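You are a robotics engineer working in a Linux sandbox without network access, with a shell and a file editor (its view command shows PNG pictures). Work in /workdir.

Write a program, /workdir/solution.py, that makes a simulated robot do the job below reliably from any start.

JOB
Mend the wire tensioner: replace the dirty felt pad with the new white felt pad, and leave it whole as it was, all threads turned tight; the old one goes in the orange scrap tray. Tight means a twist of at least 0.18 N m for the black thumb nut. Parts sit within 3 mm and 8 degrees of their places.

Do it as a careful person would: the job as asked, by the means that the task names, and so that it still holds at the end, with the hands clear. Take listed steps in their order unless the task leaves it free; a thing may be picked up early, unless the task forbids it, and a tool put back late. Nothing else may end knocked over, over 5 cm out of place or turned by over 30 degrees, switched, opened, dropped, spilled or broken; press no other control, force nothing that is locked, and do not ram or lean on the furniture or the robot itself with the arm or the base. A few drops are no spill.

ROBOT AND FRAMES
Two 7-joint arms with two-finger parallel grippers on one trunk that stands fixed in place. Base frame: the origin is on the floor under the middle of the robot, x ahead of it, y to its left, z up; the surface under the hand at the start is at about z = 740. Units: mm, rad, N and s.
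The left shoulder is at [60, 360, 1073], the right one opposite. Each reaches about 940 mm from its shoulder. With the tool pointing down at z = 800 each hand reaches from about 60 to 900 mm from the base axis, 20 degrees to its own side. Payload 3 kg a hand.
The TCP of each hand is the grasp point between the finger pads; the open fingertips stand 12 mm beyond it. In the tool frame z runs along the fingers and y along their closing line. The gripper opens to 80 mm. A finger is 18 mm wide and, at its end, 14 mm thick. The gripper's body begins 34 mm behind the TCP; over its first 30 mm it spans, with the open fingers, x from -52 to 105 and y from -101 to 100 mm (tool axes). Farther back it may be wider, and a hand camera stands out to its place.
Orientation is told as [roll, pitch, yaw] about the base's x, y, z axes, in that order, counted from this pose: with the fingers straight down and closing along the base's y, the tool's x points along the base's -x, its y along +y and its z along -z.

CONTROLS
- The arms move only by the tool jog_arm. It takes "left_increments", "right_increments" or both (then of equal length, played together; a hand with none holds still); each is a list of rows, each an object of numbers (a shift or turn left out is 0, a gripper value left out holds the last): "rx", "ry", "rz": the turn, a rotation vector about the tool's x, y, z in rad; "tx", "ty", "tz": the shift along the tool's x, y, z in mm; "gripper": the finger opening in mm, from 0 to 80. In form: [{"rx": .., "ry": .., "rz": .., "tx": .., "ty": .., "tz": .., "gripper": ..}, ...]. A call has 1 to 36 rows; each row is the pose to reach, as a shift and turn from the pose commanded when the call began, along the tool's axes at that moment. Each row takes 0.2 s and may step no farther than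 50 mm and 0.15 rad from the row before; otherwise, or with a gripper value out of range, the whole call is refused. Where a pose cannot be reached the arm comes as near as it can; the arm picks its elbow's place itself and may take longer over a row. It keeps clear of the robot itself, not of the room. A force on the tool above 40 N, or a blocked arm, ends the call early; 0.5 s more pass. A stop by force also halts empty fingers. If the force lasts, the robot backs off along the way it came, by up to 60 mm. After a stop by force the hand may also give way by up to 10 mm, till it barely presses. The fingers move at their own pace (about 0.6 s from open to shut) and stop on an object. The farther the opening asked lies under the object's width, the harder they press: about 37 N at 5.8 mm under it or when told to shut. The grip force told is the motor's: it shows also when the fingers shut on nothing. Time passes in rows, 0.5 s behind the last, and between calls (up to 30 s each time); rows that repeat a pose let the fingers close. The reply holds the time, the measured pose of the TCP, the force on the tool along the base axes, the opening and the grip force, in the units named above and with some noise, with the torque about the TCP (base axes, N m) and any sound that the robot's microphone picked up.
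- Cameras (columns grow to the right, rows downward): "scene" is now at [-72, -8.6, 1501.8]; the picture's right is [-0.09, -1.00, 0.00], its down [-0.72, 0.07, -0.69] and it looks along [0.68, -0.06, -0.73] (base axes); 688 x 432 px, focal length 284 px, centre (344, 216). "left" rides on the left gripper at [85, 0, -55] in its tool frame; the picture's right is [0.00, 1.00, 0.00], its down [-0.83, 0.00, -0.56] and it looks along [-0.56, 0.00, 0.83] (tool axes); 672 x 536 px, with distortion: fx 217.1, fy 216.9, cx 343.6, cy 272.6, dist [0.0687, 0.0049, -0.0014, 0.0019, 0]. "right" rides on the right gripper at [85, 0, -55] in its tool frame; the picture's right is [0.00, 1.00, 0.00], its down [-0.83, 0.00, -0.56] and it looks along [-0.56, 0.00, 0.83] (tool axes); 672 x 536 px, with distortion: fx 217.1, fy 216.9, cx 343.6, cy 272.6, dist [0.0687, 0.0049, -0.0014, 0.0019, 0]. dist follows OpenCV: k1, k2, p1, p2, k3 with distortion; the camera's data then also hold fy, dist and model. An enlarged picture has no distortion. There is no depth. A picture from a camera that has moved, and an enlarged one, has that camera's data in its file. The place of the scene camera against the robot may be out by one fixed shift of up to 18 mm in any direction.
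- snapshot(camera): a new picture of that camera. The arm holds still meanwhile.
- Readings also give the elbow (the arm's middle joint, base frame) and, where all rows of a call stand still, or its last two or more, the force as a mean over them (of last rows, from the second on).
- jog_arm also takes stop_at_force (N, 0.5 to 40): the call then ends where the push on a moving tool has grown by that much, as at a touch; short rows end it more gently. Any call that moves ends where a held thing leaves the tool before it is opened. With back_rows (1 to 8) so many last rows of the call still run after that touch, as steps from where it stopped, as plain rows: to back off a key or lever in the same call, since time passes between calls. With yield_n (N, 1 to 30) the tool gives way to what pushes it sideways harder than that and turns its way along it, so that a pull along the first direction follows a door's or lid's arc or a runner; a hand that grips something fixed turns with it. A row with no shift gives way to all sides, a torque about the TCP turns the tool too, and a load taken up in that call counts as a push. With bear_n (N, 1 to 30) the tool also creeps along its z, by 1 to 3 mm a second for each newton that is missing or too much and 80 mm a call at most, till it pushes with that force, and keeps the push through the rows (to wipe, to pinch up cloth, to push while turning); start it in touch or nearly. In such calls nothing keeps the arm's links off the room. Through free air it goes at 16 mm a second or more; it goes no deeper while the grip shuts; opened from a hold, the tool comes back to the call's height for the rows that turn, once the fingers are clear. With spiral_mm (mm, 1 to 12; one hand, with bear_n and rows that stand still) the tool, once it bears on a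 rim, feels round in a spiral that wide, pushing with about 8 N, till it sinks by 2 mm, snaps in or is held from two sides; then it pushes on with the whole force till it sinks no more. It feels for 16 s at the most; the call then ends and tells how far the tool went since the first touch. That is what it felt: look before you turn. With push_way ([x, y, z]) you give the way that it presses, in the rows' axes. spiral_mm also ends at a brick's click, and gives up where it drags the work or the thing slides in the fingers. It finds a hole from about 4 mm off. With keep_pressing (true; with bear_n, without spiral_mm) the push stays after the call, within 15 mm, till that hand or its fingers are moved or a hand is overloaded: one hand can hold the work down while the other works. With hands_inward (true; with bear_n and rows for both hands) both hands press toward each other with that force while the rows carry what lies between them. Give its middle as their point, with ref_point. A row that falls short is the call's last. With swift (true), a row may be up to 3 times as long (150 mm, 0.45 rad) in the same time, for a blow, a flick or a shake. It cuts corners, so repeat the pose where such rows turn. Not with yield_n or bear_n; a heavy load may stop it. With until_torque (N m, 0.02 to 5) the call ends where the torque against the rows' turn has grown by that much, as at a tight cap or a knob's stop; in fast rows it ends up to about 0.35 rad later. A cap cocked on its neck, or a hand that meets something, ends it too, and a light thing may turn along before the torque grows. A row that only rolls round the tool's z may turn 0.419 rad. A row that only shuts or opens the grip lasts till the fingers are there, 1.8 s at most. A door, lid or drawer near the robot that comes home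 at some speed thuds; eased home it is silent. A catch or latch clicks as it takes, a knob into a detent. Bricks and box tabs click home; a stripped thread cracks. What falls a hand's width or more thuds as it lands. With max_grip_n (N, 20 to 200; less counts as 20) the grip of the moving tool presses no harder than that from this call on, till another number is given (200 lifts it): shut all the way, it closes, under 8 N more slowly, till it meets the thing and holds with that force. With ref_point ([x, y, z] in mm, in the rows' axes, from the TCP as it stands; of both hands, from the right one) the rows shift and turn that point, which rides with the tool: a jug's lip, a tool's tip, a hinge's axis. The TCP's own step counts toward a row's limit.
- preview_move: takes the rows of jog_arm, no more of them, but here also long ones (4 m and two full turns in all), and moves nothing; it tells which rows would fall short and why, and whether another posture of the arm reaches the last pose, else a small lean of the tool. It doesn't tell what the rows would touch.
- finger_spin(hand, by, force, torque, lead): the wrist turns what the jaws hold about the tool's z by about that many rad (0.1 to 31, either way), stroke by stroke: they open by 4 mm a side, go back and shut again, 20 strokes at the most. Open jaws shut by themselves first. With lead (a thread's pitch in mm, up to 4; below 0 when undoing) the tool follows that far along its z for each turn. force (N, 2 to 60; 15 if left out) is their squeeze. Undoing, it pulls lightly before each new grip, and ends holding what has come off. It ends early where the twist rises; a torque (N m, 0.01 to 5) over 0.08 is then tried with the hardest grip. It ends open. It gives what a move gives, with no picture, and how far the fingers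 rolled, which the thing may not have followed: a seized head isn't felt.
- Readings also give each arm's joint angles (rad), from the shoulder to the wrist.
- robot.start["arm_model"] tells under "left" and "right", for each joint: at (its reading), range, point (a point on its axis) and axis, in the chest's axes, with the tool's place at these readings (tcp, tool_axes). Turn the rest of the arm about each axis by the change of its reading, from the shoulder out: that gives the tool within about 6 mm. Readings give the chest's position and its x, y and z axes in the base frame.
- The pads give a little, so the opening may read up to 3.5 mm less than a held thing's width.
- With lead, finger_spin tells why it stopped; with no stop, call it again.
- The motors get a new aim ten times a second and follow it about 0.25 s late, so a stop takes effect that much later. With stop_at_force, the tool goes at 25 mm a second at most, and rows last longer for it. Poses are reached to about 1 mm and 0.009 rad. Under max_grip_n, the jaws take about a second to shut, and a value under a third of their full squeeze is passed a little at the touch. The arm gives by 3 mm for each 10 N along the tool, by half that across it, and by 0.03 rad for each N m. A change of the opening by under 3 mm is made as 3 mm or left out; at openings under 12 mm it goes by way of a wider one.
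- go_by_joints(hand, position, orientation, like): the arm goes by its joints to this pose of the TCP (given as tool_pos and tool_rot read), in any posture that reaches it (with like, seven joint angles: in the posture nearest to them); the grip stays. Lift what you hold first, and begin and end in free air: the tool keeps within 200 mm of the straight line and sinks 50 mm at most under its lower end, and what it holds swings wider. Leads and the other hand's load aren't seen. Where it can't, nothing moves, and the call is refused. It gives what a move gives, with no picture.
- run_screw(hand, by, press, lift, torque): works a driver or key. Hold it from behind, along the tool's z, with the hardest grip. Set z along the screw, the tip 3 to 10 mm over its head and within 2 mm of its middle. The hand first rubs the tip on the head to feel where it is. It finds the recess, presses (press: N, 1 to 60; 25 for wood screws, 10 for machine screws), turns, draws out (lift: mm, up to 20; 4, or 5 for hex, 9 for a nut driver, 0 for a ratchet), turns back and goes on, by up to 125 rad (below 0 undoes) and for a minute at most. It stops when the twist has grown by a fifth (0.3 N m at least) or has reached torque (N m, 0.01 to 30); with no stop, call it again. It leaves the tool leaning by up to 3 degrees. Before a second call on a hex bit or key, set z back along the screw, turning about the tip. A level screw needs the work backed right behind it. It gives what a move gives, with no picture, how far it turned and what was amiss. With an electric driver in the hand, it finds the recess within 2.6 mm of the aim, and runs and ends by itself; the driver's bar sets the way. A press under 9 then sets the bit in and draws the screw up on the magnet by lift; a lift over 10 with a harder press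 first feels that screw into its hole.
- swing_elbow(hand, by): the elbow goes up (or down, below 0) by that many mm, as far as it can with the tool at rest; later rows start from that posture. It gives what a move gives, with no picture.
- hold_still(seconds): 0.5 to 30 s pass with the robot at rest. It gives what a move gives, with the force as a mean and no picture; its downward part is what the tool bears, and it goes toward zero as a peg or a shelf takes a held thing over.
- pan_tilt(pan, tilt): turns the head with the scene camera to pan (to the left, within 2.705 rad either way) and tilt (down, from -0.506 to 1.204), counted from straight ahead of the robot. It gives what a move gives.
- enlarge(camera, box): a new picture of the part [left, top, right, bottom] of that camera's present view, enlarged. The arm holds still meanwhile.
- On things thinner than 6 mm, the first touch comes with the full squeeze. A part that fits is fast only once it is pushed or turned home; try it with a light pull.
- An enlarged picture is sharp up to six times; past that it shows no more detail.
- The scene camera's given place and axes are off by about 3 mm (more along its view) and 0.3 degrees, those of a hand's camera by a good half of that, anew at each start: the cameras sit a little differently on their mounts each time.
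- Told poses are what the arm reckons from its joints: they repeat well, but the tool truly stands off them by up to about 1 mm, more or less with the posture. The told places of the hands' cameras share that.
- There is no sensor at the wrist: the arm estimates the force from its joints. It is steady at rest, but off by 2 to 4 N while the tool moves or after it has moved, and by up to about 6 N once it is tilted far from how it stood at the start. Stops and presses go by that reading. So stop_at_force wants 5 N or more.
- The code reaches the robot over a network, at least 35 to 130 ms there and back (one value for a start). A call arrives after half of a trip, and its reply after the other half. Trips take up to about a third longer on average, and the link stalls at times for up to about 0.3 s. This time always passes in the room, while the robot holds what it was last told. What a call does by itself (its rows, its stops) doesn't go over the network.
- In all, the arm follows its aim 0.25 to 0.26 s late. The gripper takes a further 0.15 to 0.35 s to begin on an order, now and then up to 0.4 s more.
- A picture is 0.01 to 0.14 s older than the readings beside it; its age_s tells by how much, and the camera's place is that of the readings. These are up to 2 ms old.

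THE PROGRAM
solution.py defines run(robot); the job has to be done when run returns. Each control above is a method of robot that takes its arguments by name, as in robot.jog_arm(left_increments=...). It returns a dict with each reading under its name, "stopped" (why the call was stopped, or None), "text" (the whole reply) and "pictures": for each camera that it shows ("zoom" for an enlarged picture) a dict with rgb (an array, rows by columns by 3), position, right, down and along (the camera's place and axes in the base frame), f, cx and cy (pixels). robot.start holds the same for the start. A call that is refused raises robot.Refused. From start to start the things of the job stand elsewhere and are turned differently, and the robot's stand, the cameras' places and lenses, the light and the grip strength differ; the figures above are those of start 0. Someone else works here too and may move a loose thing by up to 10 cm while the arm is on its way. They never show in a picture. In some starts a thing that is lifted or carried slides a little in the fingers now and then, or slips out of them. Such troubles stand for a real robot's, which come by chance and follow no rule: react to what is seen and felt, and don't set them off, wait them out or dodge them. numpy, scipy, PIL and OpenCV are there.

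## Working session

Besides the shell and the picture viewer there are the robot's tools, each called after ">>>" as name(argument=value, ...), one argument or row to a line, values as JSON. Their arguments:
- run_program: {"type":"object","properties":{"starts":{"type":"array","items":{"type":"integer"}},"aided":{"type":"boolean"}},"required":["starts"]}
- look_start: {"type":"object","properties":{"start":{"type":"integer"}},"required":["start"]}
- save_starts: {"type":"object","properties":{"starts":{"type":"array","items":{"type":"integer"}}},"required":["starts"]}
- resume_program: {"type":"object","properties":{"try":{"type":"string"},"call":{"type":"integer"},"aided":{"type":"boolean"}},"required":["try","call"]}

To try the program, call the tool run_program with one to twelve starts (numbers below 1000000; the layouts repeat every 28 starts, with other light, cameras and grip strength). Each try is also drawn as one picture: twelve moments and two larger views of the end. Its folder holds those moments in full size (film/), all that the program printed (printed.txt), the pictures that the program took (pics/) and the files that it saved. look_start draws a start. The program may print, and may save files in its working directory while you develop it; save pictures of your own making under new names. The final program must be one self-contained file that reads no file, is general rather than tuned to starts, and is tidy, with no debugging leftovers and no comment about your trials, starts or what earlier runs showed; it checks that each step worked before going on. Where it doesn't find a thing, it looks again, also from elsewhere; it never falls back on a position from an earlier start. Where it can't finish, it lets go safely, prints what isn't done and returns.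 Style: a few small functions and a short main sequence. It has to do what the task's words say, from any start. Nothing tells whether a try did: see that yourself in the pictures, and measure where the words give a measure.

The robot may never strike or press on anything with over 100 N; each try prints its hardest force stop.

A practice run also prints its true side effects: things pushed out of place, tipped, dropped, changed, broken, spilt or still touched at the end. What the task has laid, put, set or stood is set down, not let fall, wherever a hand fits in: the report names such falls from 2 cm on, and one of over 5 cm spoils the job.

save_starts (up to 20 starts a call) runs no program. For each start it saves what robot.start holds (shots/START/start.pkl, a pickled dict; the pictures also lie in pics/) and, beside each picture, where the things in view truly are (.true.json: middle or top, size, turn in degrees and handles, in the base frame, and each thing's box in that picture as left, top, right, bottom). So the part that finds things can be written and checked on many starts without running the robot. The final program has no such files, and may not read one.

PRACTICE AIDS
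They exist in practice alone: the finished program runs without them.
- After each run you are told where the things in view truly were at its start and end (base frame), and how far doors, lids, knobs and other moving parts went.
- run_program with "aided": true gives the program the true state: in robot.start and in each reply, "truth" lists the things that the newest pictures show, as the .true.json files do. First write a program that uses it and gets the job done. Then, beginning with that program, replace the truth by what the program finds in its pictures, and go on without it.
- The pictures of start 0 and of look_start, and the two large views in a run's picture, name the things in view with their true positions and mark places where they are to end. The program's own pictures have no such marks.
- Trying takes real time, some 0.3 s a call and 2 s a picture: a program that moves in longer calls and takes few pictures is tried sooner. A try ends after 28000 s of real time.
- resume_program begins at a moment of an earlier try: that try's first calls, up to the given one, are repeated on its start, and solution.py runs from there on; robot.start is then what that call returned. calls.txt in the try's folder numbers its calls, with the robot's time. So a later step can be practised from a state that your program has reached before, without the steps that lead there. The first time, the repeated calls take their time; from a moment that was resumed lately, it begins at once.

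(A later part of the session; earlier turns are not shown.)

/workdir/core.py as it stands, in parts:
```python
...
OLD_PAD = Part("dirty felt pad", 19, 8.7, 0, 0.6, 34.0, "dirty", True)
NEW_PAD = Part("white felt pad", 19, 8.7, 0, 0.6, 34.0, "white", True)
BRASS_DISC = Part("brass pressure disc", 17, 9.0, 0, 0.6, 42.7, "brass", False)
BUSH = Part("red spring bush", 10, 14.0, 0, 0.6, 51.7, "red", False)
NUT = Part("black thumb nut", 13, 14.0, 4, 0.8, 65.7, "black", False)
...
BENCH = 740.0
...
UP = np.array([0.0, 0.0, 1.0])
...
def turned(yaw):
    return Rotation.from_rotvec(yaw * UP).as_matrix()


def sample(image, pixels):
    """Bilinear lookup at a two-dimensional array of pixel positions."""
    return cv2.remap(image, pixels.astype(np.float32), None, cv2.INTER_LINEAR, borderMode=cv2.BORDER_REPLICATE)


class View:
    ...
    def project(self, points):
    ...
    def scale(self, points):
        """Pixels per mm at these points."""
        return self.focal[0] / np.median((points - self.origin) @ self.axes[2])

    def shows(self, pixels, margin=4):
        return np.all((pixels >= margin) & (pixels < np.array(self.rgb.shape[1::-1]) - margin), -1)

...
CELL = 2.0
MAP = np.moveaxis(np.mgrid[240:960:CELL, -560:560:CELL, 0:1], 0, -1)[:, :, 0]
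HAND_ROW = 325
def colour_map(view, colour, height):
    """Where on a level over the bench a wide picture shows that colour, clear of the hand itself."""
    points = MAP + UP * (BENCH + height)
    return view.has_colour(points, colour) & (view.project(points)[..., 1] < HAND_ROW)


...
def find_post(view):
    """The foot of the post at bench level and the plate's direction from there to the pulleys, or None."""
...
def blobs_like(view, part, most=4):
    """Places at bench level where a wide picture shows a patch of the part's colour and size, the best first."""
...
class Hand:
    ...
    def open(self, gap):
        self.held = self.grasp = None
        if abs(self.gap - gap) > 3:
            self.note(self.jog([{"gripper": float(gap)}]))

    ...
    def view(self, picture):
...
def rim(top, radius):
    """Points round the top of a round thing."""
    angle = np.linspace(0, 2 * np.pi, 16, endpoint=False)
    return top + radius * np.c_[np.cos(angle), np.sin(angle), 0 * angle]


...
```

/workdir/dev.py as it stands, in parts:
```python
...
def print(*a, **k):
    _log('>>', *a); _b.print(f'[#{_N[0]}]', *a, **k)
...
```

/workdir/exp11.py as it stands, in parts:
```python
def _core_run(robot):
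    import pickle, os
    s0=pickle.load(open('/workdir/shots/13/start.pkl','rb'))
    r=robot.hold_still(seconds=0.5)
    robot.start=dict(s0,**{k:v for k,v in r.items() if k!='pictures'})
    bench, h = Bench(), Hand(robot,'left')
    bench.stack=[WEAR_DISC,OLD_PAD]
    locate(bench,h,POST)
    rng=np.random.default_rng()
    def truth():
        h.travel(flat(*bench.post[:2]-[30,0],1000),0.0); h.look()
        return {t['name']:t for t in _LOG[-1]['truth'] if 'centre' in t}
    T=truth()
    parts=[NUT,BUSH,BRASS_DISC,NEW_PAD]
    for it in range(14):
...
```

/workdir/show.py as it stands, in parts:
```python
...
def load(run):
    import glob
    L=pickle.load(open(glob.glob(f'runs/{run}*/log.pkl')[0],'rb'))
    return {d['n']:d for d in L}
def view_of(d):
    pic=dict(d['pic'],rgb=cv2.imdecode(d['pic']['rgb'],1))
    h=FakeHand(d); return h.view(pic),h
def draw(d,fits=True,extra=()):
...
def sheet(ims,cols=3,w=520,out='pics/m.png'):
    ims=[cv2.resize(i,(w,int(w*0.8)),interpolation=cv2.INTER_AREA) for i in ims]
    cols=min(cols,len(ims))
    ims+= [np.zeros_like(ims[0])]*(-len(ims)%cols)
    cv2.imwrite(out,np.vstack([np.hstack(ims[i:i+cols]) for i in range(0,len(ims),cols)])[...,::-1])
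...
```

>>> resume_program(
  try="016_start13",
  call=109,
  aided=true,
)

```text
start 13: the program ran to its end; ended at 381 s after 25 calls; force stops 0; side effects: none; picture: runs/020_start13/film.png
truly, at the start (base frame, mm): tensioner plate middle [712.0, -120.0, 777.0], turned -47.0 degrees; pink wear disc middle [685.0, -91.0, 770.0], turned -47.0 degrees; white felt pad middle [730.0, 184.0, 750.0], turned -76.0 degrees; brass pressure disc middle [685.0, -91.0, 787.0], turned -47.0 degrees; red spring bush middle [685.0, -91.0, 799.0], turned -47.0 degrees; large wire pulley middle [743.0, -130.0, 774.0], turned -47.0 degrees; small wire pulley middle [749.0, -186.0, 774.0], turned -47.0 degrees; black thumb nut middle [685.0, -91.0, 813.0], turned -47.0 degrees; blue axle cap middle [743.0, -130.0, 788.0], turned -47.0 degrees; blue axle cap middle [749.0, -186.0, 788.0], turned -47.0 degrees; dirty felt pad middle [685.0, -91.0, 778.0], turned -47.0 degrees; orange scrap tray top [686.0, -306.0, 744.0], turned -89.0 degrees; spares board middle [730.0, 184.0, 743.0], turned -76.0 degrees; orange scrap tray middle [686.0, -306.0, 751.0], turned -89.0 degrees; tensioner leaflet middle [969.0, -49.0, 873.0], turned -92.0 degrees
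truly, at the end (base frame, mm): tensioner plate middle [712.0, -120.0, 777.0], turned -47.0 degrees; pink wear disc middle [685.0, -91.0, 770.0], turned -47.0 degrees; white felt pad middle [730.0, 184.0, 750.0], turned -76.0 degrees; brass pressure disc middle [575.0, 58.0, 744.0], turned -39.0 degrees; red spring bush middle [574.0, -126.0, 747.0], turned -39.0 degrees; large wire pulley middle [743.0, -130.0, 774.0], turned -47.0 degrees; small wire pulley middle [749.0, -186.0, 774.0], turned -47.0 degrees; black thumb nut middle [576.0, -32.0, 747.0], turned -33.0 degrees; blue axle cap middle [743.0, -129.0, 788.0], turned -47.0 degrees; blue axle cap middle [749.0, -186.0, 788.0], turned -47.0 degrees; dirty felt pad middle [686.0, -305.0, 748.0], turned -36.0 degrees; orange scrap tray top [686.0, -306.0, 744.0], turned -89.0 degrees; orange scrap tray middle [686.0, -306.0, 751.0], turned -89.0 degrees; tensioner leaflet middle [969.0, -49.0, 873.0], turned -92.0 degrees; spares board middle [730.0, 184.0, 743.0], turned -76.0 degrees
Traceback (most recent call last):
  File "solution.py", line 990, in run
    _core_run(_Spy(robot))
    ~~~~~~~~~^^^^^^^^^^^^^
  File "solution.py", line 1005, in _core_run
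    locate(bench,h,POST)
    ~~~~~~^^^^^^^^^^^^^^
  File "solution.py", line 876, in locate
    bench.locate_post(hand)
    ~~~~~~~~~~~~~~~~~^^^^^^
  File "solution.py", line 652, in locate_post
    raise Trouble("the tensioner's post is not found")
<run_path>.Trouble: the tensioner's post is not found
```

```bash
cd /workdir && sed -i 's/bench.stack=\[WEAR_DISC,OLD_PAD\]/bench.stack=[WEAR_DISC]/' exp11.py && cat core.py dev.py exp11.py > solution.py
```

```text
(no output)
```

>>> resume_program(
  try="016_start13",
  call=109,
  aided=true,
)

```text
start 13: the program ran to its end; ended at 447 s after 68 calls; force stops 0; side effects: wt spring on the floor; picture: runs/021_start13/film.png
truly, at the start (base frame, mm): tensioner plate middle [712.0, -120.0, 777.0], turned -47.0 degrees; pink wear disc middle [685.0, -91.0, 770.0], turned -47.0 degrees; white felt pad middle [730.0, 184.0, 750.0], turned -76.0 degrees; brass pressure disc middle [685.0, -91.0, 787.0], turned -47.0 degrees; red spring bush middle [685.0, -91.0, 799.0], turned -47.0 degrees; large wire pulley middle [743.0, -130.0, 774.0], turned -47.0 degrees; small wire pulley middle [749.0, -186.0, 774.0], turned -47.0 degrees; black thumb nut middle [685.0, -91.0, 813.0], turned -47.0 degrees; blue axle cap middle [743.0, -130.0, 788.0], turned -47.0 degrees; blue axle cap middle [749.0, -186.0, 788.0], turned -47.0 degrees; dirty felt pad middle [685.0, -91.0, 778.0], turned -47.0 degrees; orange scrap tray top [686.0, -306.0, 744.0], turned -89.0 degrees; spares board middle [730.0, 184.0, 743.0], turned -76.0 degrees; orange scrap tray middle [686.0, -306.0, 751.0], turned -89.0 degrees; tensioner leaflet middle [969.0, -49.0, 873.0], turned -92.0 degrees
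truly, at the end (base frame, mm): tensioner plate middle [712.0, -120.0, 777.0], turned -47.0 degrees; pink wear disc middle [685.0, -91.0, 770.0], turned -47.0 degrees; white felt pad middle [711.0, -73.0, 769.0], turned -73.0 degrees; brass pressure disc middle [806.0, 19.0, 744.0], turned -38.0 degrees; large wire pulley middle [743.0, -130.0, 774.0], turned -47.0 degrees; small wire pulley middle [749.0, -186.0, 774.0], turned -47.0 degrees; black thumb nut middle [819.0, 88.0, 753.0], turned -55.0 degrees; blue axle cap middle [743.0, -129.0, 788.0], turned -47.0 degrees; blue axle cap middle [749.0, -186.0, 788.0], turned -47.0 degrees; dirty felt pad middle [686.0, -305.0, 748.0], turned -36.0 degrees; orange scrap tray top [686.0, -306.0, 744.0], turned -89.0 degrees; tensioner leaflet middle [969.0, -49.0, 873.0], turned -92.0 degrees; spares board middle [730.0, 184.0, 743.0], turned -76.0 degrees; orange scrap tray middle [686.0, -306.0, 751.0], turned -89.0 degrees
[#25] red spring bush d 10.0 -> [ 145. -721.  -26.] tilt 39
[#39] brass pressure disc d 5.0 -> [  3. 164.   4.] tilt 0
[#52] black thumb nut d 10.0 -> [-38. 221.  13.] tilt 90
[#66] white felt pad d 30.0 -> [ 4. 32. 29.] tilt 36
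[#68] brass pressure disc the left hand did not reach [806.  19. 850.]: None
```

```bash
cd /workdir && for f in runs/01[3-7]_*/log.txt; do grep -H -B2 "held thing left" $f | grep "#" | cut -c6-190; done
```

```text
015_start1/log.txt-  #130 371.3 jog_ grip<take_hold<fetch<put_on l [666.3, 248.8, 759.8] y0.0 gap 31.4 g17.2 {'max_grip_n': 20}  
015_start1/log.txt-  #131 373.5 jog_ go<rise<fetch<put_on l [665.9, 249.3, 850.3] y0.0 gap 31.4 g17.4   
015_start1/log.txt:  #132 374.8 jog_ go<travel<view_post<locate_post l [603.0, 115.7, 849.6] y-0.317 gap 22.6 g0.1  STOP  5 (left hand): the held thing left the tool;  
015_start6/log.txt-  #191 465.7 jog_ grip<take_hold<fetch<screw_on l [599.0, 119.2, 754.9] y0.0 gap 24.7 g35.1 {'max_grip_n': 35}  
015_start6/log.txt:  #192 467.3 jog_ go<rise<fetch<screw_on l [599.4, 119.1, 810.3] y0.0 gap 0.0 g23.0  STOP  5 (left hand): the held thing left the tool;  
016_start21/log.txt-  #182 485.8 jog_ grip<take_hold<fetch<screw_on l [521.3, 128.2, 754.3] y0.0 gap 24.9 g34.3 {'max_grip_n': 35}  
016_start21/log.txt:  #183 487.4 jog_ go<rise<fetch<screw_on l [520.9, 128.0, 814.0] y0.002 gap 9.9 g0.1  STOP  5 (left hand): the held thing left the tool;  
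017_start17/log.txt-  #67 279.6 jog_ go<rise<fetch<take_off l [531.0, 24.9, 849.8] y-0.52 gap 33.1 g32.1 E[184, 183, 1318]   
017_start17/log.txt-  #68 281.6 jog_ go<travel<set_down<take_off l [481.5, 216.4, 849.8] y0.0 gap 33.1 g31.3 E[162, 270, 1369]   
017_start17/log.txt:  #69 285.9 jog_ lower<travel<set_down<take_off l [482.2, 216.2, 765.8] y0.0 gap 19.3 g0.2 E[215, 215, 1320] {'stop_at_force': 7.0} STOP  18 (left hand): the held th
```

```bash
cd /workdir && for f in runs/01[4-7]_*/log.txt; do grep -H -A1 "zoom<sightings" $f | grep -v "^--" | paste - - | sed 's/runs.//; s/.log.txt//g; s/enla zoom<sightings<find<[a-z_]* //; s/gap [^\t]*\t[^ ]*//' | cut -c1-210; done | awk '{print}' | grep -v "white felt pad ok.*share \(1.00\|0.9\)"
```

```text
014_start3:  #223 685.4 l [489.5, 59.6, 1100.4] y0.0      part black thumb nut NO [ 654.67 -230.74  744.02] d[2.67 3.26 0.02] tilt 0.0 share 0.25 col 0.17 TRUE [727.0, 54.0, 813.0] tilt 0 z[806.0, 820.0]
014_start3:  #224 685.4 l [489.5, 59.6, 1100.4] y0.0      part black thumb nut NO [790.96  52.68 744.03] d[0.96 0.68 0.03] tilt 0.0 share 0.24 col 0.97 TRUE [727.0, 54.0, 813.0] tilt 0 z[806.0, 820.0]
014_start3:  #225 685.4 l [489.5, 59.6, 1100.4] y0.0      part black thumb nut NO [748.49 -10.44 744.83] d[4.49 5.56 0.83] tilt 0.0 share 0.24 col 0.71 TRUE [727.0, 54.0, 813.0] tilt 0 z[806.0, 820.0]
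014_start3:  #226 685.4 l [489.5, 59.6, 1100.4] y0.0      part black thumb nut NO [ 824.12 -302.03  746.  ] d[10.12  1.97  2.  ] tilt 0.0 share 0.21 col 0.00 TRUE [727.0, 54.0, 813.0] tilt 0 z[806.0, 820.0]
014_start3:  #229 688.4 l [600.8, 59.8, 999.9] y0.0      part black thumb nut NO [ 654.48 -225.3   741.98] d[ 2.48  8.7  -2.02] tilt 0.0 share 0.31 col 0.33 TRUE [727.0, 54.0, 813.0] tilt 0 z[806.0, 820.0]
014_start3:  #230 688.4 l [600.8, 59.8, 999.9] y0.0      part black thumb nut NO [786.75  52.61 743.76] d[-1.25  0.61 -0.24] tilt 0.0 share 0.39 col 1.00 TRUE [727.0, 54.0, 813.0] tilt 0 z[806.0, 820.0]
014_start3:  #231 688.4 l [600.8, 59.8, 999.9] y0.0      part black thumb nut NO [741.75 -27.37 744.89] d[ 1.75 -9.37  0.89] tilt 0.0 share 0.21 col 0.71 TRUE [727.0, 54.0, 813.0] tilt 0 z[806.0, 820.0]
014_start3:  #232 688.4 l [600.8, 59.8, 999.9] y0.0      part black thumb nut NO [ 817.8  -307.46  746.64] d[ 5.8  -3.46  2.64] tilt 0.0 share 0.25 col 0.00 TRUE [727.0, 54.0, 813.0] tilt 0 z[806.0, 820.0]
014_start3:  #235 691.5 l [420.7, 59.8, 1000.4] y0.0      part black thumb nut NO [ 653.07 -232.98  743.68] d[ 1.07  1.02 -0.32] tilt 0.0 share 0.33 col 0.17 TRUE [727.0, 54.0, 813.0] tilt 0 z[806.0, 820.0]
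014_start3:  #238 694.3 l [519.7, 259.9, 1040.0] y0.0      part black thumb nut NO [ 652.27 -233.92  743.71] d[ 0.27  0.08 -0.29] tilt 0.0 share 0.29 col 0.32 TRUE [727.0, 54.0, 813.0] tilt 0 z[806.0, 820.0]
014_start3:  #239 694.3 l [519.7, 259.9, 1040.0] y0.0      part black thumb nut NO [789.73   9.75 741.9 ] d[-6.27  3.75 -2.1 ] tilt 0.0 share 0.38 col 0.96 TRUE [727.0, 54.0, 813.0] tilt 0 z[806.0, 820.0]
014_start3:  #240 694.3 l [519.7, 259.9, 1040.0] y0.0      part black thumb nut NO [744.07 -35.61 745.28] d[-1.93 -7.61  1.28] tilt 0.0 share 0.31 col 0.71 TRUE [727.0, 54.0, 813.0] tilt 0 z[806.0, 820.0]
014_start3:  #241 694.3 l [519.7, 259.9, 1040.0] y0.0      part black thumb nut NO [712.19 -79.84 746.32] d[ 2.19 -5.84  2.32] tilt 0.0 share 0.33 col 0.29 TRUE [727.0, 54.0, 813.0] tilt 0 z[806.0, 820.0]
014_start3:  #244 698.4 l [519.6, -120.3, 1039.6] y0.0      part black thumb nut NO [ 648.22 -239.8   744.2 ] d[-1.78 -5.8   0.2 ] tilt 0.0 share 0.38 col 0.31 TRUE [727.0, 54.0, 813.0] tilt 0 z[806.0, 820.0]
014_start3:  #245 698.4 l [519.6, -120.3, 1039.6] y0.0      part black thumb nut NO [787.06  89.33 741.76] d[-6.94 -4.67 -2.24] tilt 0.0 share 0.42 col 0.92 TRUE [727.0, 54.0, 813.0] tilt 0 z[806.0, 820.0]
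014_start3:  #246 698.4 l [519.6, -120.3, 1039.6] y0.0      part black thumb nut NO [742.35  -4.35 744.76] d[-1.65  9.65  0.76] tilt 0.0 share 0.25 col 0.75 TRUE [727.0, 54.0, 813.0] tilt 0 z[806.0, 820.0]
014_start3:  #247 698.4 l [519.6, -120.3, 1039.6] y0.0      part black thumb nut NO [712.86 -55.06 745.48] d[ 8.86 -1.06  1.48] tilt 0.0 share 0.35 col 0.36 TRUE [727.0, 54.0, 813.0] tilt 0 z[806.0, 820.0]
014_start3:  #250 701.6 l [490.1, 60.0, 1100.3] y0.002      part black thumb nut NO [ 655.65 -231.24  744.03] d[3.65 2.76 0.03] tilt 0.0 share 0.26 col 0.18 TRUE [727.0, 54.0, 813.0] tilt 0 z[806.0, 820.0]
014_start3:  #251 701.6 l [490.1, 60.0, 1100.3] y0.002      part black thumb nut NO [791.65  52.21 744.24] d[1.65 0.21 0.24] tilt 0.0 share 0.24 col 0.97 TRUE [727.0, 54.0, 813.0] tilt 0 z[806.0, 820.0]
014_start3:  #252 701.6 l [490.1, 60.0, 1100.3] y0.002      part black thumb nut NO [749.3  -10.72 744.73] d[5.3  5.28 0.73] tilt 0.0 share 0.22 col 0.71 TRUE [727.0, 54.0, 813.0] tilt 0 z[806.0, 820.0]
014_start3:  #253 701.6 l [490.1, 60.0, 1100.3] y0.002      part black thumb nut NO [ 825.15 -302.18  746.33] d[ 9.15 -0.18  2.33] tilt 0.0 share 0.19 col 0.00 TRUE [727.0, 54.0, 813.0] tilt 0 z[806.0, 820.0]
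014_start3:  #256 704.6 l [600.1, 59.6, 999.9] y0.0      part black thumb nut NO [ 655.47 -231.64  743.9 ] d[ 3.47  2.36 -0.1 ] tilt 0.0 share 0.25 col 0.15 TRUE [727.0, 54.0, 813.0] tilt 0 z[806.0, 820.0]
014_start3:  #257 704.6 l [600.1, 59.6, 999.9] y0.0      part black thumb nut NO [786.78  52.65 743.53] d[-1.22  0.65 -0.47] tilt 0.0 share 0.33 col 1.00 TRUE [727.0, 54.0, 813.0] tilt 0 z[806.0, 820.0]
014_start3:  #258 704.6 l [600.1, 59.6, 999.9] y0.0      part black thumb nut NO [741.43 -27.47 744.93] d[ 1.43 -9.47  0.93] tilt 0.0 share 0.25 col 0.71 TRUE [727.0, 54.0, 813.0] tilt 0 z[806.0, 820.0]
014_start3:  #259 704.6 l [600.1, 59.6, 999.9] y0.0      part black thumb nut NO [ 818.89 -306.93  746.15] d[ 4.89 -2.93  2.15] tilt 0.0 share 0.21 col 0.08 TRUE [727.0, 54.0, 813.0] tilt 0 z[806.0, 820.0]
014_start3:  #262 707.8 l [420.1, 60.2, 1000.4] y0.0      part black thumb nut NO [ 652.71 -233.09  743.85] d[ 0.71  0.91 -0.15] tilt 0.0 share 0.29 col 0.18 TRUE [727.0, 54.0, 813.0] tilt 0 z[806.0, 820.0]
014_start3:  #265 710.5 l [520.0, 260.6, 1040.4] y-0.002      part black thumb nut NO [ 652.37 -233.75  743.67] d[ 0.37  0.25 -0.33] tilt 0.0 share 0.29 col 0.24 TRUE [727.0, 54.0, 813.0] tilt 0 z[806.0, 820.0]
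014_start3:  #266 710.5 l [520.0, 260.6, 1040.4] y-0.002      part black thumb nut NO [789.38  10.28 742.33] d[-4.62  4.28 -1.67] tilt 0.0 share 0.38 col 0.99 TRUE [727.0, 54.0, 813.0] tilt 0 z[806.0, 820.0]
014_start3:  #267 710.5 l [520.0, 260.6, 1040.4] y-0.002      part black thumb nut NO [744.4  -35.68 744.99] d[-3.6  -7.68  0.99] tilt 0.0 share 0.33 col 0.71 TRUE [727.0, 54.0, 813.0] tilt 0 z[806.0, 820.0]
014_start3:  #268 710.5 l [520.0, 260.6, 1040.4] y-0.002      part black thumb nut NO [712.36 -79.98 746.  ] d[ 2.36 -5.98  2.  ] tilt 0.0 share 0.38 col 0.29 TRUE [727.0, 54.0, 813.0] tilt 0 z[806.0, 820.0]
014_start3:  #271 714.8 l [520.8, -120.2, 1039.3] y-0.002      part black thumb nut NO [ 649.51 -239.2   744.02] d[-2.49 -5.2   0.02] tilt 0.0 share 0.35 col 0.21 TRUE [727.0, 54.0, 813.0] tilt 0 z[806.0, 820.0
014_start3:  #272 714.8 l [520.8, -120.2, 1039.3] y-0.002      part black thumb nut NO [787.98  90.03 741.98] d[-6.02 -3.97 -2.02] tilt 0.0 share 0.42 col 0.94 TRUE [727.0, 54.0, 813.0] tilt 0 z[806.0, 820.0]
014_start3:  #273 714.8 l [520.8, -120.2, 1039.3] y-0.002      part black thumb nut NO [743.21  -3.76 744.82] d[-0.79  8.24  0.82] tilt 0.0 share 0.24 col 0.75 TRUE [727.0, 54.0, 813.0] tilt 0 z[806.0, 820.0]
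014_start3:  #274 714.8 l [520.8, -120.2, 1039.3] y-0.002      part black thumb nut NO [761.03 -16.48 742.77] d[-6.97  5.52 -1.23] tilt 0.0 share 0.26 col 0.58 TRUE [727.0, 54.0, 813.0] tilt 0 z[806.0, 820.0]
014_start3:  #277 718.0 l [489.8, 60.0, 1099.3] y0.005      part black thumb nut NO [ 654.91 -230.41  744.23] d[2.91 1.59 0.23] tilt 0.0 share 0.26 col 0.94 TRUE [727.0, 54.0, 813.0] tilt 0 z[806.0, 820.0]
014_start3:  #278 718.0 l [489.8, 60.0, 1099.3] y0.005      part black thumb nut NO [791.84  53.01 743.88] d[-0.16 -0.99 -0.12] tilt 0.0 share 0.26 col 0.96 TRUE [727.0, 54.0, 813.0] tilt 0 z[806.0, 820.0]
014_start3:  #279 718.0 l [489.8, 60.0, 1099.3] y0.005      part black thumb nut NO [748.15  -9.92 745.06] d[ 6.15 10.08  1.06] tilt 0.0 share 0.21 col 0.71 TRUE [727.0, 54.0, 813.0] tilt 0 z[806.0, 820.0]
014_start3:  #280 718.0 l [489.8, 60.0, 1099.3] y0.005      part black thumb nut NO [ 824.82 -302.34  745.74] d[10.82  3.66  1.74] tilt 0.0 share 0.19 col 0.00 TRUE [727.0, 54.0, 813.0] tilt 0 z[806.0, 820.0]
014_start3:  #283 721.0 l [600.1, 59.6, 1000.0] y0.005      part black thumb nut NO [ 654.38 -225.01  742.26] d[ 2.38  8.99 -1.74] tilt 0.0 share 0.28 col 0.33 TRUE [727.0, 54.0, 813.0] tilt 0 z[806.0, 820.0]
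014_start3:  #284 721.0 l [600.1, 59.6, 1000.0] y0.005      part black thumb nut NO [786.81  51.74 743.51] d[-1.19 -0.26 -0.49] tilt 0.0 share 0.38 col 1.00 TRUE [727.0, 54.0, 813.0] tilt 0 z[806.0, 820.0]
014_start3:  #285 721.0 l [600.1, 59.6, 1000.0] y0.005      part black thumb nut NO [741.59 -27.54 744.74] d[ 1.59 -7.54  0.74] tilt 0.0 share 0.19 col 0.71 TRUE [727.0, 54.0, 813.0] tilt 0 z[806.0, 820.0]
014_start3:  #286 721.0 l [600.1, 59.6, 1000.0] y0.005      part black thumb nut NO [ 820.01 -305.2   745.2 ] d[6.01 0.8  1.2 ] tilt 0.0 share 0.14 col 0.07 TRUE [727.0, 54.0, 813.0] tilt 0 z[806.0, 820.0]
014_start3:  #289 724.2 l [420.3, 60.5, 1000.3] y0.0      part black thumb nut NO [ 652.85 -233.34  743.74] d[ 0.85  0.66 -0.26] tilt 0.0 share 0.38 col 0.18 TRUE [727.0, 54.0, 813.0] tilt 0 z[806.0, 820.0]
014_start3:  #292 727.0 l [520.0, 260.5, 1040.7] y0.0      part black thumb nut NO [ 653.25 -233.33  743.68] d[ 1.25  0.67 -0.32] tilt 0.0 share 0.26 col 0.85 TRUE [727.0, 54.0, 813.0] tilt 0 z[806.0, 820.0]
014_start3:  #293 727.0 l [520.0, 260.5, 1040.7] y0.0      part black thumb nut NO [789.9   10.23 742.03] d[-6.1   4.23 -1.97] tilt 0.0 share 0.39 col 0.99 TRUE [727.0, 54.0, 813.0] tilt 0 z[806.0, 820.0]
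014_start3:  #294 727.0 l [520.0, 260.5, 1040.7] y0.0      part black thumb nut NO [744.53 -35.54 745.17] d[-1.47 -7.54  1.17] tilt 0.0 share 0.31 col 0.72 TRUE [727.0, 54.0, 813.0] tilt 0 z[806.0, 820.0]
014_start3:  #295 727.0 l [520.0, 260.5, 1040.7] y0.0      part black thumb nut NO [712.04 -79.   746.9 ] d[ 4.04 -7.    2.9 ] tilt 0.0 share 0.38 col 0.29 TRUE [727.0, 54.0, 813.0] tilt 0 z[806.0, 820.0]
014_start3:  #298 731.3 l [519.3, -120.5, 1039.2] y0.0      part black thumb nut NO [ 649.55 -239.26  743.97] d[-2.45 -5.26 -0.03] tilt 0.0 share 0.32 col 0.21 TRUE [727.0, 54.0, 813.0] tilt 0 z[806.0, 820.0]
014_start3:  #299 731.3 l [519.3, -120.5, 1039.2] y0.0      part black thumb nut NO [788.79  90.13 741.77] d[-7.21 -3.87 -2.23] tilt 0.0 share 0.39 col 0.94 TRUE [727.0, 54.0, 813.0] tilt 0 z[806.0, 820.0]
014_start3:  #300 731.3 l [519.3, -120.5, 1039.2] y0.0      part black thumb nut NO [743.34  -3.97 744.92] d[-0.66  8.03  0.92] tilt 0.0 share 0.25 col 0.75 TRUE [727.0, 54.0, 813.0] tilt 0 z[806.0, 820.0]
014_start3:  #301 731.3 l [519.3, -120.5, 1039.2] y0.0      part black thumb nut NO [761.22 -16.69 742.79] d[-6.78  5.31 -1.21] tilt 0.0 share 0.28 col 0.58 TRUE [727.0, 54.0, 813.0] tilt 0 z[806.0, 820.0]
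014_start3:  #304 734.4 l [490.2, 59.9, 1100.3] y-0.002      part black thumb nut NO [ 655.42 -231.18  744.11] d[3.42 2.82 0.11] tilt 0.0 share 0.25 col 0.17 TRUE [727.0, 54.0, 813.0] tilt 0 z[806.0, 820.0]
014_start3:  #305 734.4 l [490.2, 59.9, 1100.3] y-0.002      part black thumb nut NO [792.13  52.25 743.94] d[ 0.13  0.25 -0.06] tilt 0.0 share 0.25 col 0.97 TRUE [727.0, 54.0, 813.0] tilt 0 z[806.0, 820.0]
014_start3:  #306 734.4 l [490.2, 59.9, 1100.3] y-0.002      part black thumb nut NO [749.55 -10.8  744.6 ] d[5.55 7.2  0.6 ] tilt 0.0 share 0.24 col 0.71 TRUE [727.0, 54.0, 813.0] tilt 0 z[806.0, 820.0]
014_start3:  #307 734.4 l [490.2, 59.9, 1100.3] y-0.002      part black thumb nut NO [ 822.65 -302.99  746.17] d[8.65 1.01 2.17] tilt 0.0 share 0.17 col 0.01 TRUE [727.0, 54.0, 813.0] tilt 0 z[806.0, 820.0]
014_start3:  #310 737.4 l [600.7, 60.3, 999.4] y-0.003      part black thumb nut NO [ 655.62 -231.53  743.8 ] d[ 3.62  2.47 -0.2 ] tilt 0.0 share 0.29 col 0.94 TRUE [727.0, 54.0, 813.0] tilt 0 z[806.0, 820.0]
014_start3:  #311 737.4 l [600.7, 60.3, 999.4] y-0.003      part black thumb nut NO [786.6   51.85 743.7 ] d[-1.4  -0.15 -0.3 ] tilt 0.0 share 0.35 col 1.00 TRUE [727.0, 54.0, 813.0] tilt 0 z[806.0, 820.0]
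014_start3:  #312 737.4 l [600.7, 60.3, 999.4] y-0.003      part black thumb nut NO [741.19 -27.22 745.05] d[ 1.19 -7.22  1.05] tilt 0.0 share 0.24 col 0.71 TRUE [727.0, 54.0, 813.0] tilt 0 z[806.0, 820.0]
014_start3:  #313 737.4 l [600.7, 60.3, 999.4] y-0.003      part black thumb nut NO [ 818.76 -307.08  746.39] d[ 4.76 -3.08  2.39] tilt 0.0 share 0.24 col 0.00 TRUE [727.0, 54.0, 813.0] tilt 0 z[806.0, 820.0]
014_start3:  #316 740.5 l [420.3, 60.1, 1000.5] y-0.003      part black thumb nut NO [ 652.84 -233.18  743.78] d[ 0.84  0.82 -0.22] tilt 0.0 share 0.33 col 0.18 TRUE [727.0, 54.0, 813.0] tilt 0 z[806.0, 820.0]
014_start3:  #319 743.3 l [519.7, 260.2, 1039.7] y0.002      part black thumb nut NO [ 653.43 -233.18  743.63] d[ 1.43  0.82 -0.37] tilt 0.0 share 0.22 col 0.19 TRUE [727.0, 54.0, 813.0] tilt 0 z[806.0, 820.0]
014_start3:  #320 743.3 l [519.7, 260.2, 1039.7] y0.002      part black thumb nut NO [790.12  10.21 742.09] d[-5.88  4.21 -1.91] tilt 0.0 share 0.32 col 0.97 TRUE [727.0, 54.0, 813.0] tilt 0 z[806.0, 820.0]
014_start3:  #321 743.3 l [519.7, 260.2, 1039.7] y0.002      part black thumb nut NO [750.23 -30.84 745.06] d[ 4.23 -2.84  1.06] tilt 0.0 share 0.19 col 0.64 TRUE [727.0, 54.0, 813.0] tilt 0 z[806.0, 820.0]
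014_start3:  #322 743.3 l [519.7, 260.2, 1039.7] y0.002      part black thumb nut NO [712.3  -79.82 746.4 ] d[ 2.3  -5.82  2.4 ] tilt 0.0 share 0.33 col 0.29 TRUE [727.0, 54.0, 813.0] tilt 0 z[806.0, 820.0]
014_start3:  #325 747.5 l [519.9, -120.3, 1039.3] y0.002      part black thumb nut NO [ 648.91 -239.35  744.29] d[-1.09 -5.35  0.29] tilt 0.0 share 0.35 col 0.44 TRUE [727.0, 54.0, 813.0] tilt 0 z[806.0, 820.0]
014_start3:  #326 747.5 l [519.9, -120.3, 1039.3] y0.002      part black thumb nut NO [788.04  89.91 742.  ] d[-5.96 -4.09 -2.  ] tilt 0.0 share 0.40 col 0.93 TRUE [727.0, 54.0, 813.0] tilt 0 z[806.0, 820.0]
014_start3:  #327 747.5 l [519.9, -120.3, 1039.3] y0.002      part black thumb nut NO [746.28  -2.48 745.32] d[2.28 9.52 1.32] tilt 0.0 share 0.26 col 0.68 TRUE [727.0, 54.0, 813.0] tilt 0 z[806.0, 820.0]
014_start3:  #328 747.5 l [519.9, -120.3, 1039.3] y0.002      part black thumb nut NO [ 816.49 -321.33  747.1 ] d[ 8.49 -5.33  3.1 ] tilt 0.0 share 0.14 col 0.07 TRUE [727.0, 54.0, 813.0] tilt 0 z[806.0, 820.0]
015_start1:  #118 354.6 l [490.2, 59.8, 1100.4] y-0.002      part white felt pad ok [668.85 246.82 745.04] d[-3.15 -3.18  1.04] tilt 0.0 share 0.78 col 1.00 TRUE [666.0, 248.0, 750.0] tilt 0 z[746.0, 755.0]
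015_start2:  #119 353.9 l [489.8, 59.4, 1099.6] y0.0      part white felt pad ok [648.13 228.2  744.52] d[-3.87 -3.8   0.52] tilt 0.0 share 0.63 col 1.00 TRUE [645.0, 227.0, 750.0] tilt 0 z[746.0, 755.0]
015_start6:  #116 358.4 l [489.7, 59.4, 1099.6] y-0.002      part white felt pad ok [758.27 277.18 744.21] d[-1.73 -0.82  0.21] tilt 0.0 share 0.64 col 1.00 TRUE [755.0, 277.0, 750.0] tilt 0 z[746.0, 755.0]
015_start7:  #111 350.7 l [490.0, 59.1, 1100.0] y0.0      part white felt pad ok [712.05 244.63 744.72] d[-3.95 -3.37  0.72] tilt 0.0 share 0.82 col 1.00 TRUE [712.0, 243.0, 750.0] tilt 0 z[746.0, 755.0]
016_start15:  #110 362.3 l [490.7, 60.3, 1100.2] y0.003      part white felt pad ok [786.17 362.18 744.25] d[-3.83 -3.82  0.25] tilt 0.0 share 0.61 col 1.00 TRUE [782.0, 359.0, 750.0] tilt 0 z[746.0, 755.0]
016_start16:  #110 358.4 l [489.3, 59.7, 1100.0] y-0.002      part white felt pad ok [684.51 261.73 745.23] d[-3.49 -2.27  1.23] tilt 0.0 share 0.72 col 1.00 TRUE [685.0, 261.0, 750.0] tilt 0 z[746.0, 755.0]
016_start20:  #111 357.1 l [490.3, 59.7, 1100.5] y0.002      part white felt pad ok [667.42 194.03 745.37] d[-4.58 -1.97  1.37] tilt 0.0 share 0.70 col 1.00 TRUE [666.0, 194.0, 750.0] tilt 0 z[746.0, 755.0]
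016_start20:  #141 404.7 l [532.6, 210.0, 940.6] y-0.002      part brass pressure disc ok [478.87 166.67 739.34] d[ 0.87  0.67 -4.66] tilt 0.0 share 0.91 col 1.00 TRUE [478.0, 166.0, 744.0] tilt 0 z[740.0, 749.
016_start21:  #111 380.0 l [489.4, 59.1, 1099.1] y-0.002      part white felt pad ok [712.09 297.21 744.08] d[-3.91 -2.79  0.08] tilt 0.0 share 0.71 col 1.00 TRUE [713.0, 297.0, 750.0] tilt 0 z[746.0, 755.0]
016_start21:  #192 497.7 l [521.2, 128.3, 939.2] y0.001      part black thumb nut ok [501.71 121.86 741.34] d[-0.29 -0.14 -2.66] tilt 0.0 share 1.00 col 1.00 TRUE [502.0, 122.0, 747.0] tilt 0 z[740.0, 754.0]
016_start22:  #112 365.2 l [490.2, 59.9, 1100.6] y0.0      part white felt pad NO [824.03  90.44 741.3 ] d[-9.97 -9.56 -2.7 ] tilt 0.0 share 0.26 col 1.00 TRUE [627.0, 124.0, 750.0] tilt 0 z[746.0, 755.0]
016_start22:  #113 365.2 l [490.2, 59.9, 1100.6] y0.0      part white felt pad NO [ 823.51 -300.07  745.85] d[-0.49 -8.07  1.85] tilt 0.0 share 0.11 col 1.00 TRUE [627.0, 124.0, 750.0] tilt 0 z[746.0, 755.0]
016_start22:  #114 365.2 l [490.2, 59.9, 1100.6] y0.0      part white felt pad NO [828.24   7.04 742.07] d[-7.76  3.04 -1.93] tilt 0.0 share 0.20 col 1.00 TRUE [627.0, 124.0, 750.0] tilt 0 z[746.0, 755.0]
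016_start22:  #115 365.2 l [490.2, 59.9, 1100.6] y0.0      part white felt pad NO [823.63  53.57 742.46] d[-6.37  7.57 -1.54] tilt 0.0 share 0.17 col 0.93 TRUE [627.0, 124.0, 750.0] tilt 0 z[746.0, 755.0]
016_start22:  #147 410.4 l [505.8, -64.0, 940.3] y0.003      part brass pressure disc NO [432.36 -29.1  743.27] d[ 0.36 -1.1  -0.73] tilt 0.0 share 0.30 col 1.00 TRUE [431.0, -27.0, 744.0] tilt 0 z[740.0, 749.0
016_start22:  #148 410.4 l [505.8, -64.0, 940.3] y0.003      part brass pressure disc NO [667.08 -94.71 742.18] d[-4.92 -0.71 -1.82] tilt 0.0 share 0.22 col 1.00 TRUE [431.0, -27.0, 744.0] tilt 0 z[740.0, 749.0
016_start22:  #149 410.4 l [505.8, -64.0, 940.3] y0.003      part brass pressure disc NO [ 571.98 -157.2   744.83] d[3.98 0.8  0.83] tilt 0.0 share 0.20 col 0.85 TRUE [431.0, -27.0, 744.0] tilt 0 z[740.0, 749.0
016_start22:  #150 410.4 l [505.8, -64.0, 940.3] y0.003      part brass pressure disc NO [673.19 -20.89 742.48] d[-4.81 -0.89 -1.52] tilt 0.0 share 0.15 col 1.00 TRUE [431.0, -27.0, 744.0] tilt 0 z[740.0, 749.0
016_start22:  #153 413.3 l [490.1, 60.3, 1100.0] y0.003      part brass pressure disc NO [432.44 -26.54 743.8 ] d[ 0.44 -0.54 -0.2 ] tilt 0.0 share 0.47 col 1.00 TRUE [431.0, -27.0, 744.0] tilt 0 z[740.0, 749.0
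016_start22:  #154 413.3 l [490.1, 60.3, 1100.0] y0.003      part brass pressure disc NO [ 661.12 -105.24  743.08] d[-6.88 -1.24 -0.92] tilt 0.0 share 0.16 col 0.94 TRUE [431.0, -27.0, 744.0] tilt 0 z[740.0, 74
016_start22:  #155 413.3 l [490.1, 60.3, 1100.0] y0.003      part brass pressure disc NO [ 568.95 -155.95  743.43] d[ 0.95  4.05 -0.57] tilt 0.0 share 0.20 col 0.92 TRUE [431.0, -27.0, 744.0] tilt 0 z[740.0, 74
016_start22:  #156 413.3 l [490.1, 60.3, 1100.0] y0.003      part brass pressure disc NO [692.61 -38.48 742.9 ] d[-5.39  3.52 -1.1 ] tilt 0.0 share 0.21 col 1.00 TRUE [431.0, -27.0, 744.0] tilt 0 z[740.0, 749.0
016_start22:  #159 416.1 l [599.6, 60.3, 999.4] y-0.004      part brass pressure disc NO [ 624.74 -182.37  743.33] d[-3.26  1.63 -0.67] tilt 0.0 share 0.21 col 1.00 TRUE [431.0, -27.0, 744.0] tilt 0 z[740.0, 74
016_start22:  #160 416.1 l [599.6, 60.3, 999.4] y-0.004      part brass pressure disc NO [786.87  93.65 744.44] d[ 2.87 -0.35  0.44] tilt 0.0 share 0.27 col 0.06 TRUE [431.0, -27.0, 744.0] tilt 0 z[740.0, 749.0
016_start22:  #161 416.1 l [599.6, 60.3, 999.4] y-0.004      part brass pressure disc NO [668.41 -99.14 742.68] d[ 0.41 10.86 -1.32] tilt 0.0 share 0.14 col 0.69 TRUE [431.0, -27.0, 744.0] tilt 0 z[740.0, 749.0
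016_start22:  #162 416.1 l [599.6, 60.3, 999.4] y-0.004      part brass pressure disc NO [ 566.74 -155.38  742.93] d[ 0.74  4.62 -1.07] tilt 0.0 share 0.17 col 0.89 TRUE [431.0, -27.0, 744.0] tilt 0 z[740.0, 74
016_start22:  #165 419.2 l [419.8, 60.2, 1000.0] y-0.004      part brass pressure disc ok [432.32 -28.37 739.66] d[ 0.32 -0.37 -4.34] tilt 0.0 share 0.90 col 1.00 TRUE [431.0, -27.0, 744.0] tilt 0 z[740.0, 749.
016_start34:  #111 361.3 l [490.9, 59.7, 1099.6] y0.002      part white felt pad ok [757.1  278.77 743.84] d[-2.9  -3.23 -0.16] tilt 0.0 share 0.66 col 1.00 TRUE [755.0, 277.0, 750.0] tilt 0 z[746.0, 755.0]
017_start17:  #78 296.0 l [530.7, 25.4, 939.7] y0.003      part brass pressure disc ok [483.16 214.14 739.21] d[ 1.16  2.14 -4.79] tilt 0.0 share 0.94 col 1.00 TRUE [482.0, 215.0, 744.0] tilt 0 z[740.0, 749.0]
```

```bash
cd /workdir && cat > stat1.py <<'E'
from show import *
import glob
rows=[];Y=[]
for f in sorted(glob.glob('runs/01[4-7]_*/log.pkl')):
    L=pickle.load(open(f,'rb'))
    for d in L:
        if d['who'][0]!='look' or not d['truth']: continue
        T={t['name']:t for t in d['truth']}
        v,h=view_of(d)
        def col(p):
            c=np.log((sample(v.rgb,v.project(p[None]))+4)/(v.bench_colour+4)).reshape(-1,3)
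            return np.median(np.c_[c[:,0]-c[:,1],c[:,2]-c[:,1],c[:,1]],0)
        pl=find_post(v)
        if pl and 'brass pressure disc' in T and T['brass pressure disc'].get('centre',[0,0,999])[2]<750:
            c=np.array(T['brass pressure disc']['centre'],float)
            if v.shows(v.project(c)) and v.project(c)[1]<HAND_ROW-10:
                y=col(pl[0]+np.array([(x,y,12) for x in (-30,20,40,120) for y in (-36,36)])@turned(pl[1]).T)
                Y.append(np.r_[y,col(rim(c+UP*4.5,11))]); break
Y=np.array(Y); print(len(Y)); print(np.round(Y.min(0),2)); print(np.round(Y.max(0),2)); print(np.round(np.sort(Y[:,4]-Y[:,1]),2)); print(np.round(np.sort(Y[:,2]-Y[:,5]),2))
for s in range(28):
    import json
    t=json.load(open(glob.glob(f'shots/{s}/pics/*scene.true.json')[0]))
    t=t if isinstance(t,list) else t.get('things',t)
    for o in t:
        if o['name']=='black thumb nut':
            c=np.array(o.get('centre',o.get('middle'))); rows.append((s,int(np.hypot(c[0]-60,c[1]-360)),int(np.hypot(c[0]-60,c[1]+360))))
print(sorted(rows,key=lambda r:-max(r[1:]))[:8])
E
python3 stat1.py
```

```text
25
[ 0.15 -1.6  -0.2   0.17 -0.9  -0.63]
[ 0.18 -0.9  -0.01  0.22 -0.73  0.26]
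[0.01 0.13 0.15 0.23 0.28 0.36 0.39 0.39 0.41 0.44 0.44 0.45 0.52 0.52
 0.53 0.56 0.6  0.6  0.61 0.62 0.67 0.69 0.71 0.72 0.79]
[-0.4  -0.32 -0.3  -0.26 -0.18 -0.17 -0.16 -0.12 -0.09 -0.    0.01  0.02
  0.03  0.1   0.12  0.15  0.15  0.16  0.17  0.19  0.21  0.27  0.27  0.53
  0.56]
[(6, 713, 802), (15, 736, 801), (3, 733, 785), (13, 770, 680), (27, 746, 769), (5, 660, 744), (26, 743, 691), (22, 723, 662)]
```

```bash
cd /workdir && cat > stat2.py <<'E'
from show import *
import glob, collections
def blobs2(view, part, most=6, k=1, cap=2.0, out=7, inn=0.6):
    height = 4 + part.height / 2
    tint = sample(view.soft, view.project(MAP + UP * (BENCH + height)))
    size = 2 * round(inn * part.radius / CELL) + 1
    inner = cv2.blur(tint, (size, size))
    around = np.round(rim(np.zeros(3), part.radius + out)[:, :2] / CELL).astype(int)
    contrasts = [np.linalg.norm(inner - np.roll(tint, shift, (0, 1)), axis=-1) for shift in around]
    fill = cv2.blur(colour_map(view, part.colour, height).astype(np.float32), (size, size))
    score = cv2.GaussianBlur(fill ** 2 * np.minimum(np.sort(contrasts, 0)[k], cap), (0, 0), 2)
    places = []
    while len(places) < most and score.max() > 0.1:
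        place = MAP[np.unravel_index(score.argmax(), score.shape)]
        places.append((place + UP * (BENCH + 4),score.max()))
        score[np.linalg.norm(MAP - place, axis=-1) < 2 * part.radius] = 0
    return places
if __name__=='__main__':
  cases=[]
  for f in sorted(glob.glob('runs/01[5-7]_*/log.pkl'))+['runs/021_start13/log.pkl']:
    L=pickle.load(open(f,'rb')); seen=set()
    for d in L[::-1]:
        if d['who'][0]!='look' or not d['truth']: continue
        T={t['name']:t for t in d['truth'] if 'centre' in t}
        v=None
        for p in (NUT,BUSH,BRASS_DISC,NEW_PAD,OLD_PAD):
            if p.name in T and T[p.name]['centre'][2]<772 and (p,tuple(d['pos'])[2]//50) not in seen:
                v=v or view_of(d)[0]; c=np.array(T[p.name]['centre'],float)
                if v.shows(v.project(c),15) and v.project(c)[1]<HAND_ROW-12:
                    seen.add((p,tuple(d['pos'])[2]//50)); cases.append((f[5:16],d['n'],v,p,c))
  print(len(cases))
  def ev(fn,name):
    R=collections.defaultdict(list); bad=[]; offs=[]; sc=[]; n=[]
    for f,k,v,p,c in cases:
        B=fn(v,p); r=9; n.append(len(B))
        for i,(b,s) in enumerate(B):
            e=np.linalg.norm(v.project(b+UP*p.height/2)-v.project(c))/v.scale(c[None])
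            if e<14: r=i; offs.append(e); sc.append(s); break
        R[p.name[:5]].append(r)
        if r>0: bad.append((f,k,p.name[:5],r))
    print(name,{k:dict(collections.Counter(x)) for k,x in R.items()},'off',np.round(np.percentile(offs,[50,95,100]),1),'score',np.round(np.percentile(sc,[0,5,50]),2),'n',np.mean(n).round(1)); return bad
  print(ev(lambda v,p:[(b,1) for b in blobs_like(v,p,6)],'old')[:10])
  for k,cap in ((1,2),(3,3),(3,9)):
    print(ev(lambda v,p:blobs2(v,p,k=k,cap=cap),f'new{k},{cap}')[:10])
E
python3 stat2.py
```

```text
229
old {'brass': {0: 43}, 'white': {0: 52, 9: 2}, 'black': {1: 18, 0: 37}, 'red s': {0: 49}, 'dirty': {0: 26, 3: 2}} off [2.1 5.  7.2] score [1. 1. 1.] n 4.6
[('015_start1/', 117, 'black', 1), ('015_start10', 115, 'black', 1), ('015_start2/', 118, 'black', 1), ('015_start4/', 118, 'black', 1), ('015_start6/', 115, 'dirty', 3), ('015_start7/', 110, 'black', 1), ('015_start9/', 118, 'black', 1), ('016_start14', 111, 'black', 1), ('016_start15', 109, 'black', 1), ('016_start15', 109, 'dirty', 3)]
new1,2 {'brass': {0: 33, 1: 10}, 'white': {0: 52, 9: 2}, 'black': {0: 55}, 'red s': {0: 49}, 'dirty': {0: 26, 1: 1, 2: 1}} off [2.3 5.2 9.1] score [0.85 1.13 1.44] n 4.6
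[('015_start11', 117, 'brass', 1), ('015_start2/', 118, 'brass', 1), ('015_start5/', 123, 'brass', 1), ('015_start5/', 116, 'brass', 1), ('015_start6/', 115, 'dirty', 1), ('015_start7/', 110, 'brass', 1), ('016_start13', 82, 'brass', 1), ('016_start15', 109, 'brass', 1), ('016_start15', 109, 'dirty', 2), ('016_start21', 110, 'brass', 1)]
new3,3 {'brass': {0: 33, 1: 10}, 'white': {0: 52, 9: 2}, 'black': {0: 53, 1: 2}, 'red s': {0: 49}, 'dirty': {0: 26, 2: 2}} off [2.2 5.3 7.2] score [1.23 1.73 2.27] n 4.8
[('015_start11', 117, 'brass', 1), ('015_start2/', 118, 'brass', 1), ('015_start5/', 123, 'brass', 1), ('015_start5/', 116, 'brass', 1), ('015_start6/', 115, 'dirty', 2), ('015_start7/', 110, 'brass', 1), ('016_start13', 82, 'brass', 1), ('016_start15', 109, 'black', 1), ('016_start15', 109, 'brass', 1), ('016_start15', 109, 'dirty', 2)]
new3,9 {'brass': {0: 34, 1: 9}, 'white': {0: 52, 9: 2}, 'black': {0: 55}, 'red s': {0: 49}, 'dirty': {1: 24, 2: 2, 0: 2}} off [2.3 5.3 7.7] score [1.32 2.07 3.36] n 4.8
[('015_start1/', 117, 'dirty', 1), ('015_start10', 122, 'dirty', 1), ('015_start10', 115, 'dirty', 1), ('015_start11', 117, 'brass', 1), ('015_start11', 117, 'dirty', 1), ('015_start2/', 118, 'brass', 1), ('015_start2/', 118, 'dirty', 1), ('015_start4/', 118, 'dirty', 1), ('015_start5/', 123, 'dirty', 1), ('015_start5/', 116, 'brass', 1)]
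```

```bash
cd /workdir && cat > t.py <<'E'
from stat2 import *
L=load('016_start22'); ims=[]
for n,d in L.items():
    if d['who'][0]=='look' and 105<n<122:
        v,h=view_of(d); c=np.array([627.,124,755])
        col=np.log((sample(v.rgb,v.project(rim(c,11)[None]))+4)/(v.bench_colour+4)).reshape(-1,3)
        print(n,d['pos'],v.bench_colour,np.round(np.median(np.c_[col[:,0]-col[:,1],col[:,2]-col[:,1],col[:,1]],0),2), np.median(sample(v.rgb,v.project(rim(c,11)[None]))[0],0))
        ims.append(draw(d))
sheet(ims,2,672)
E
python3 t.py
```

```text
111 [490.2, 59.9, 1100.6] [107. 108.  99.] [-0.03  0.07  0.06] [109.92139  114.9043   112.762695]
117 [600.3, 60.0, 999.8] [107. 108.  99.] [-0.02  0.07  0.13] [120.612305 123.921875 121.09375 ]
```

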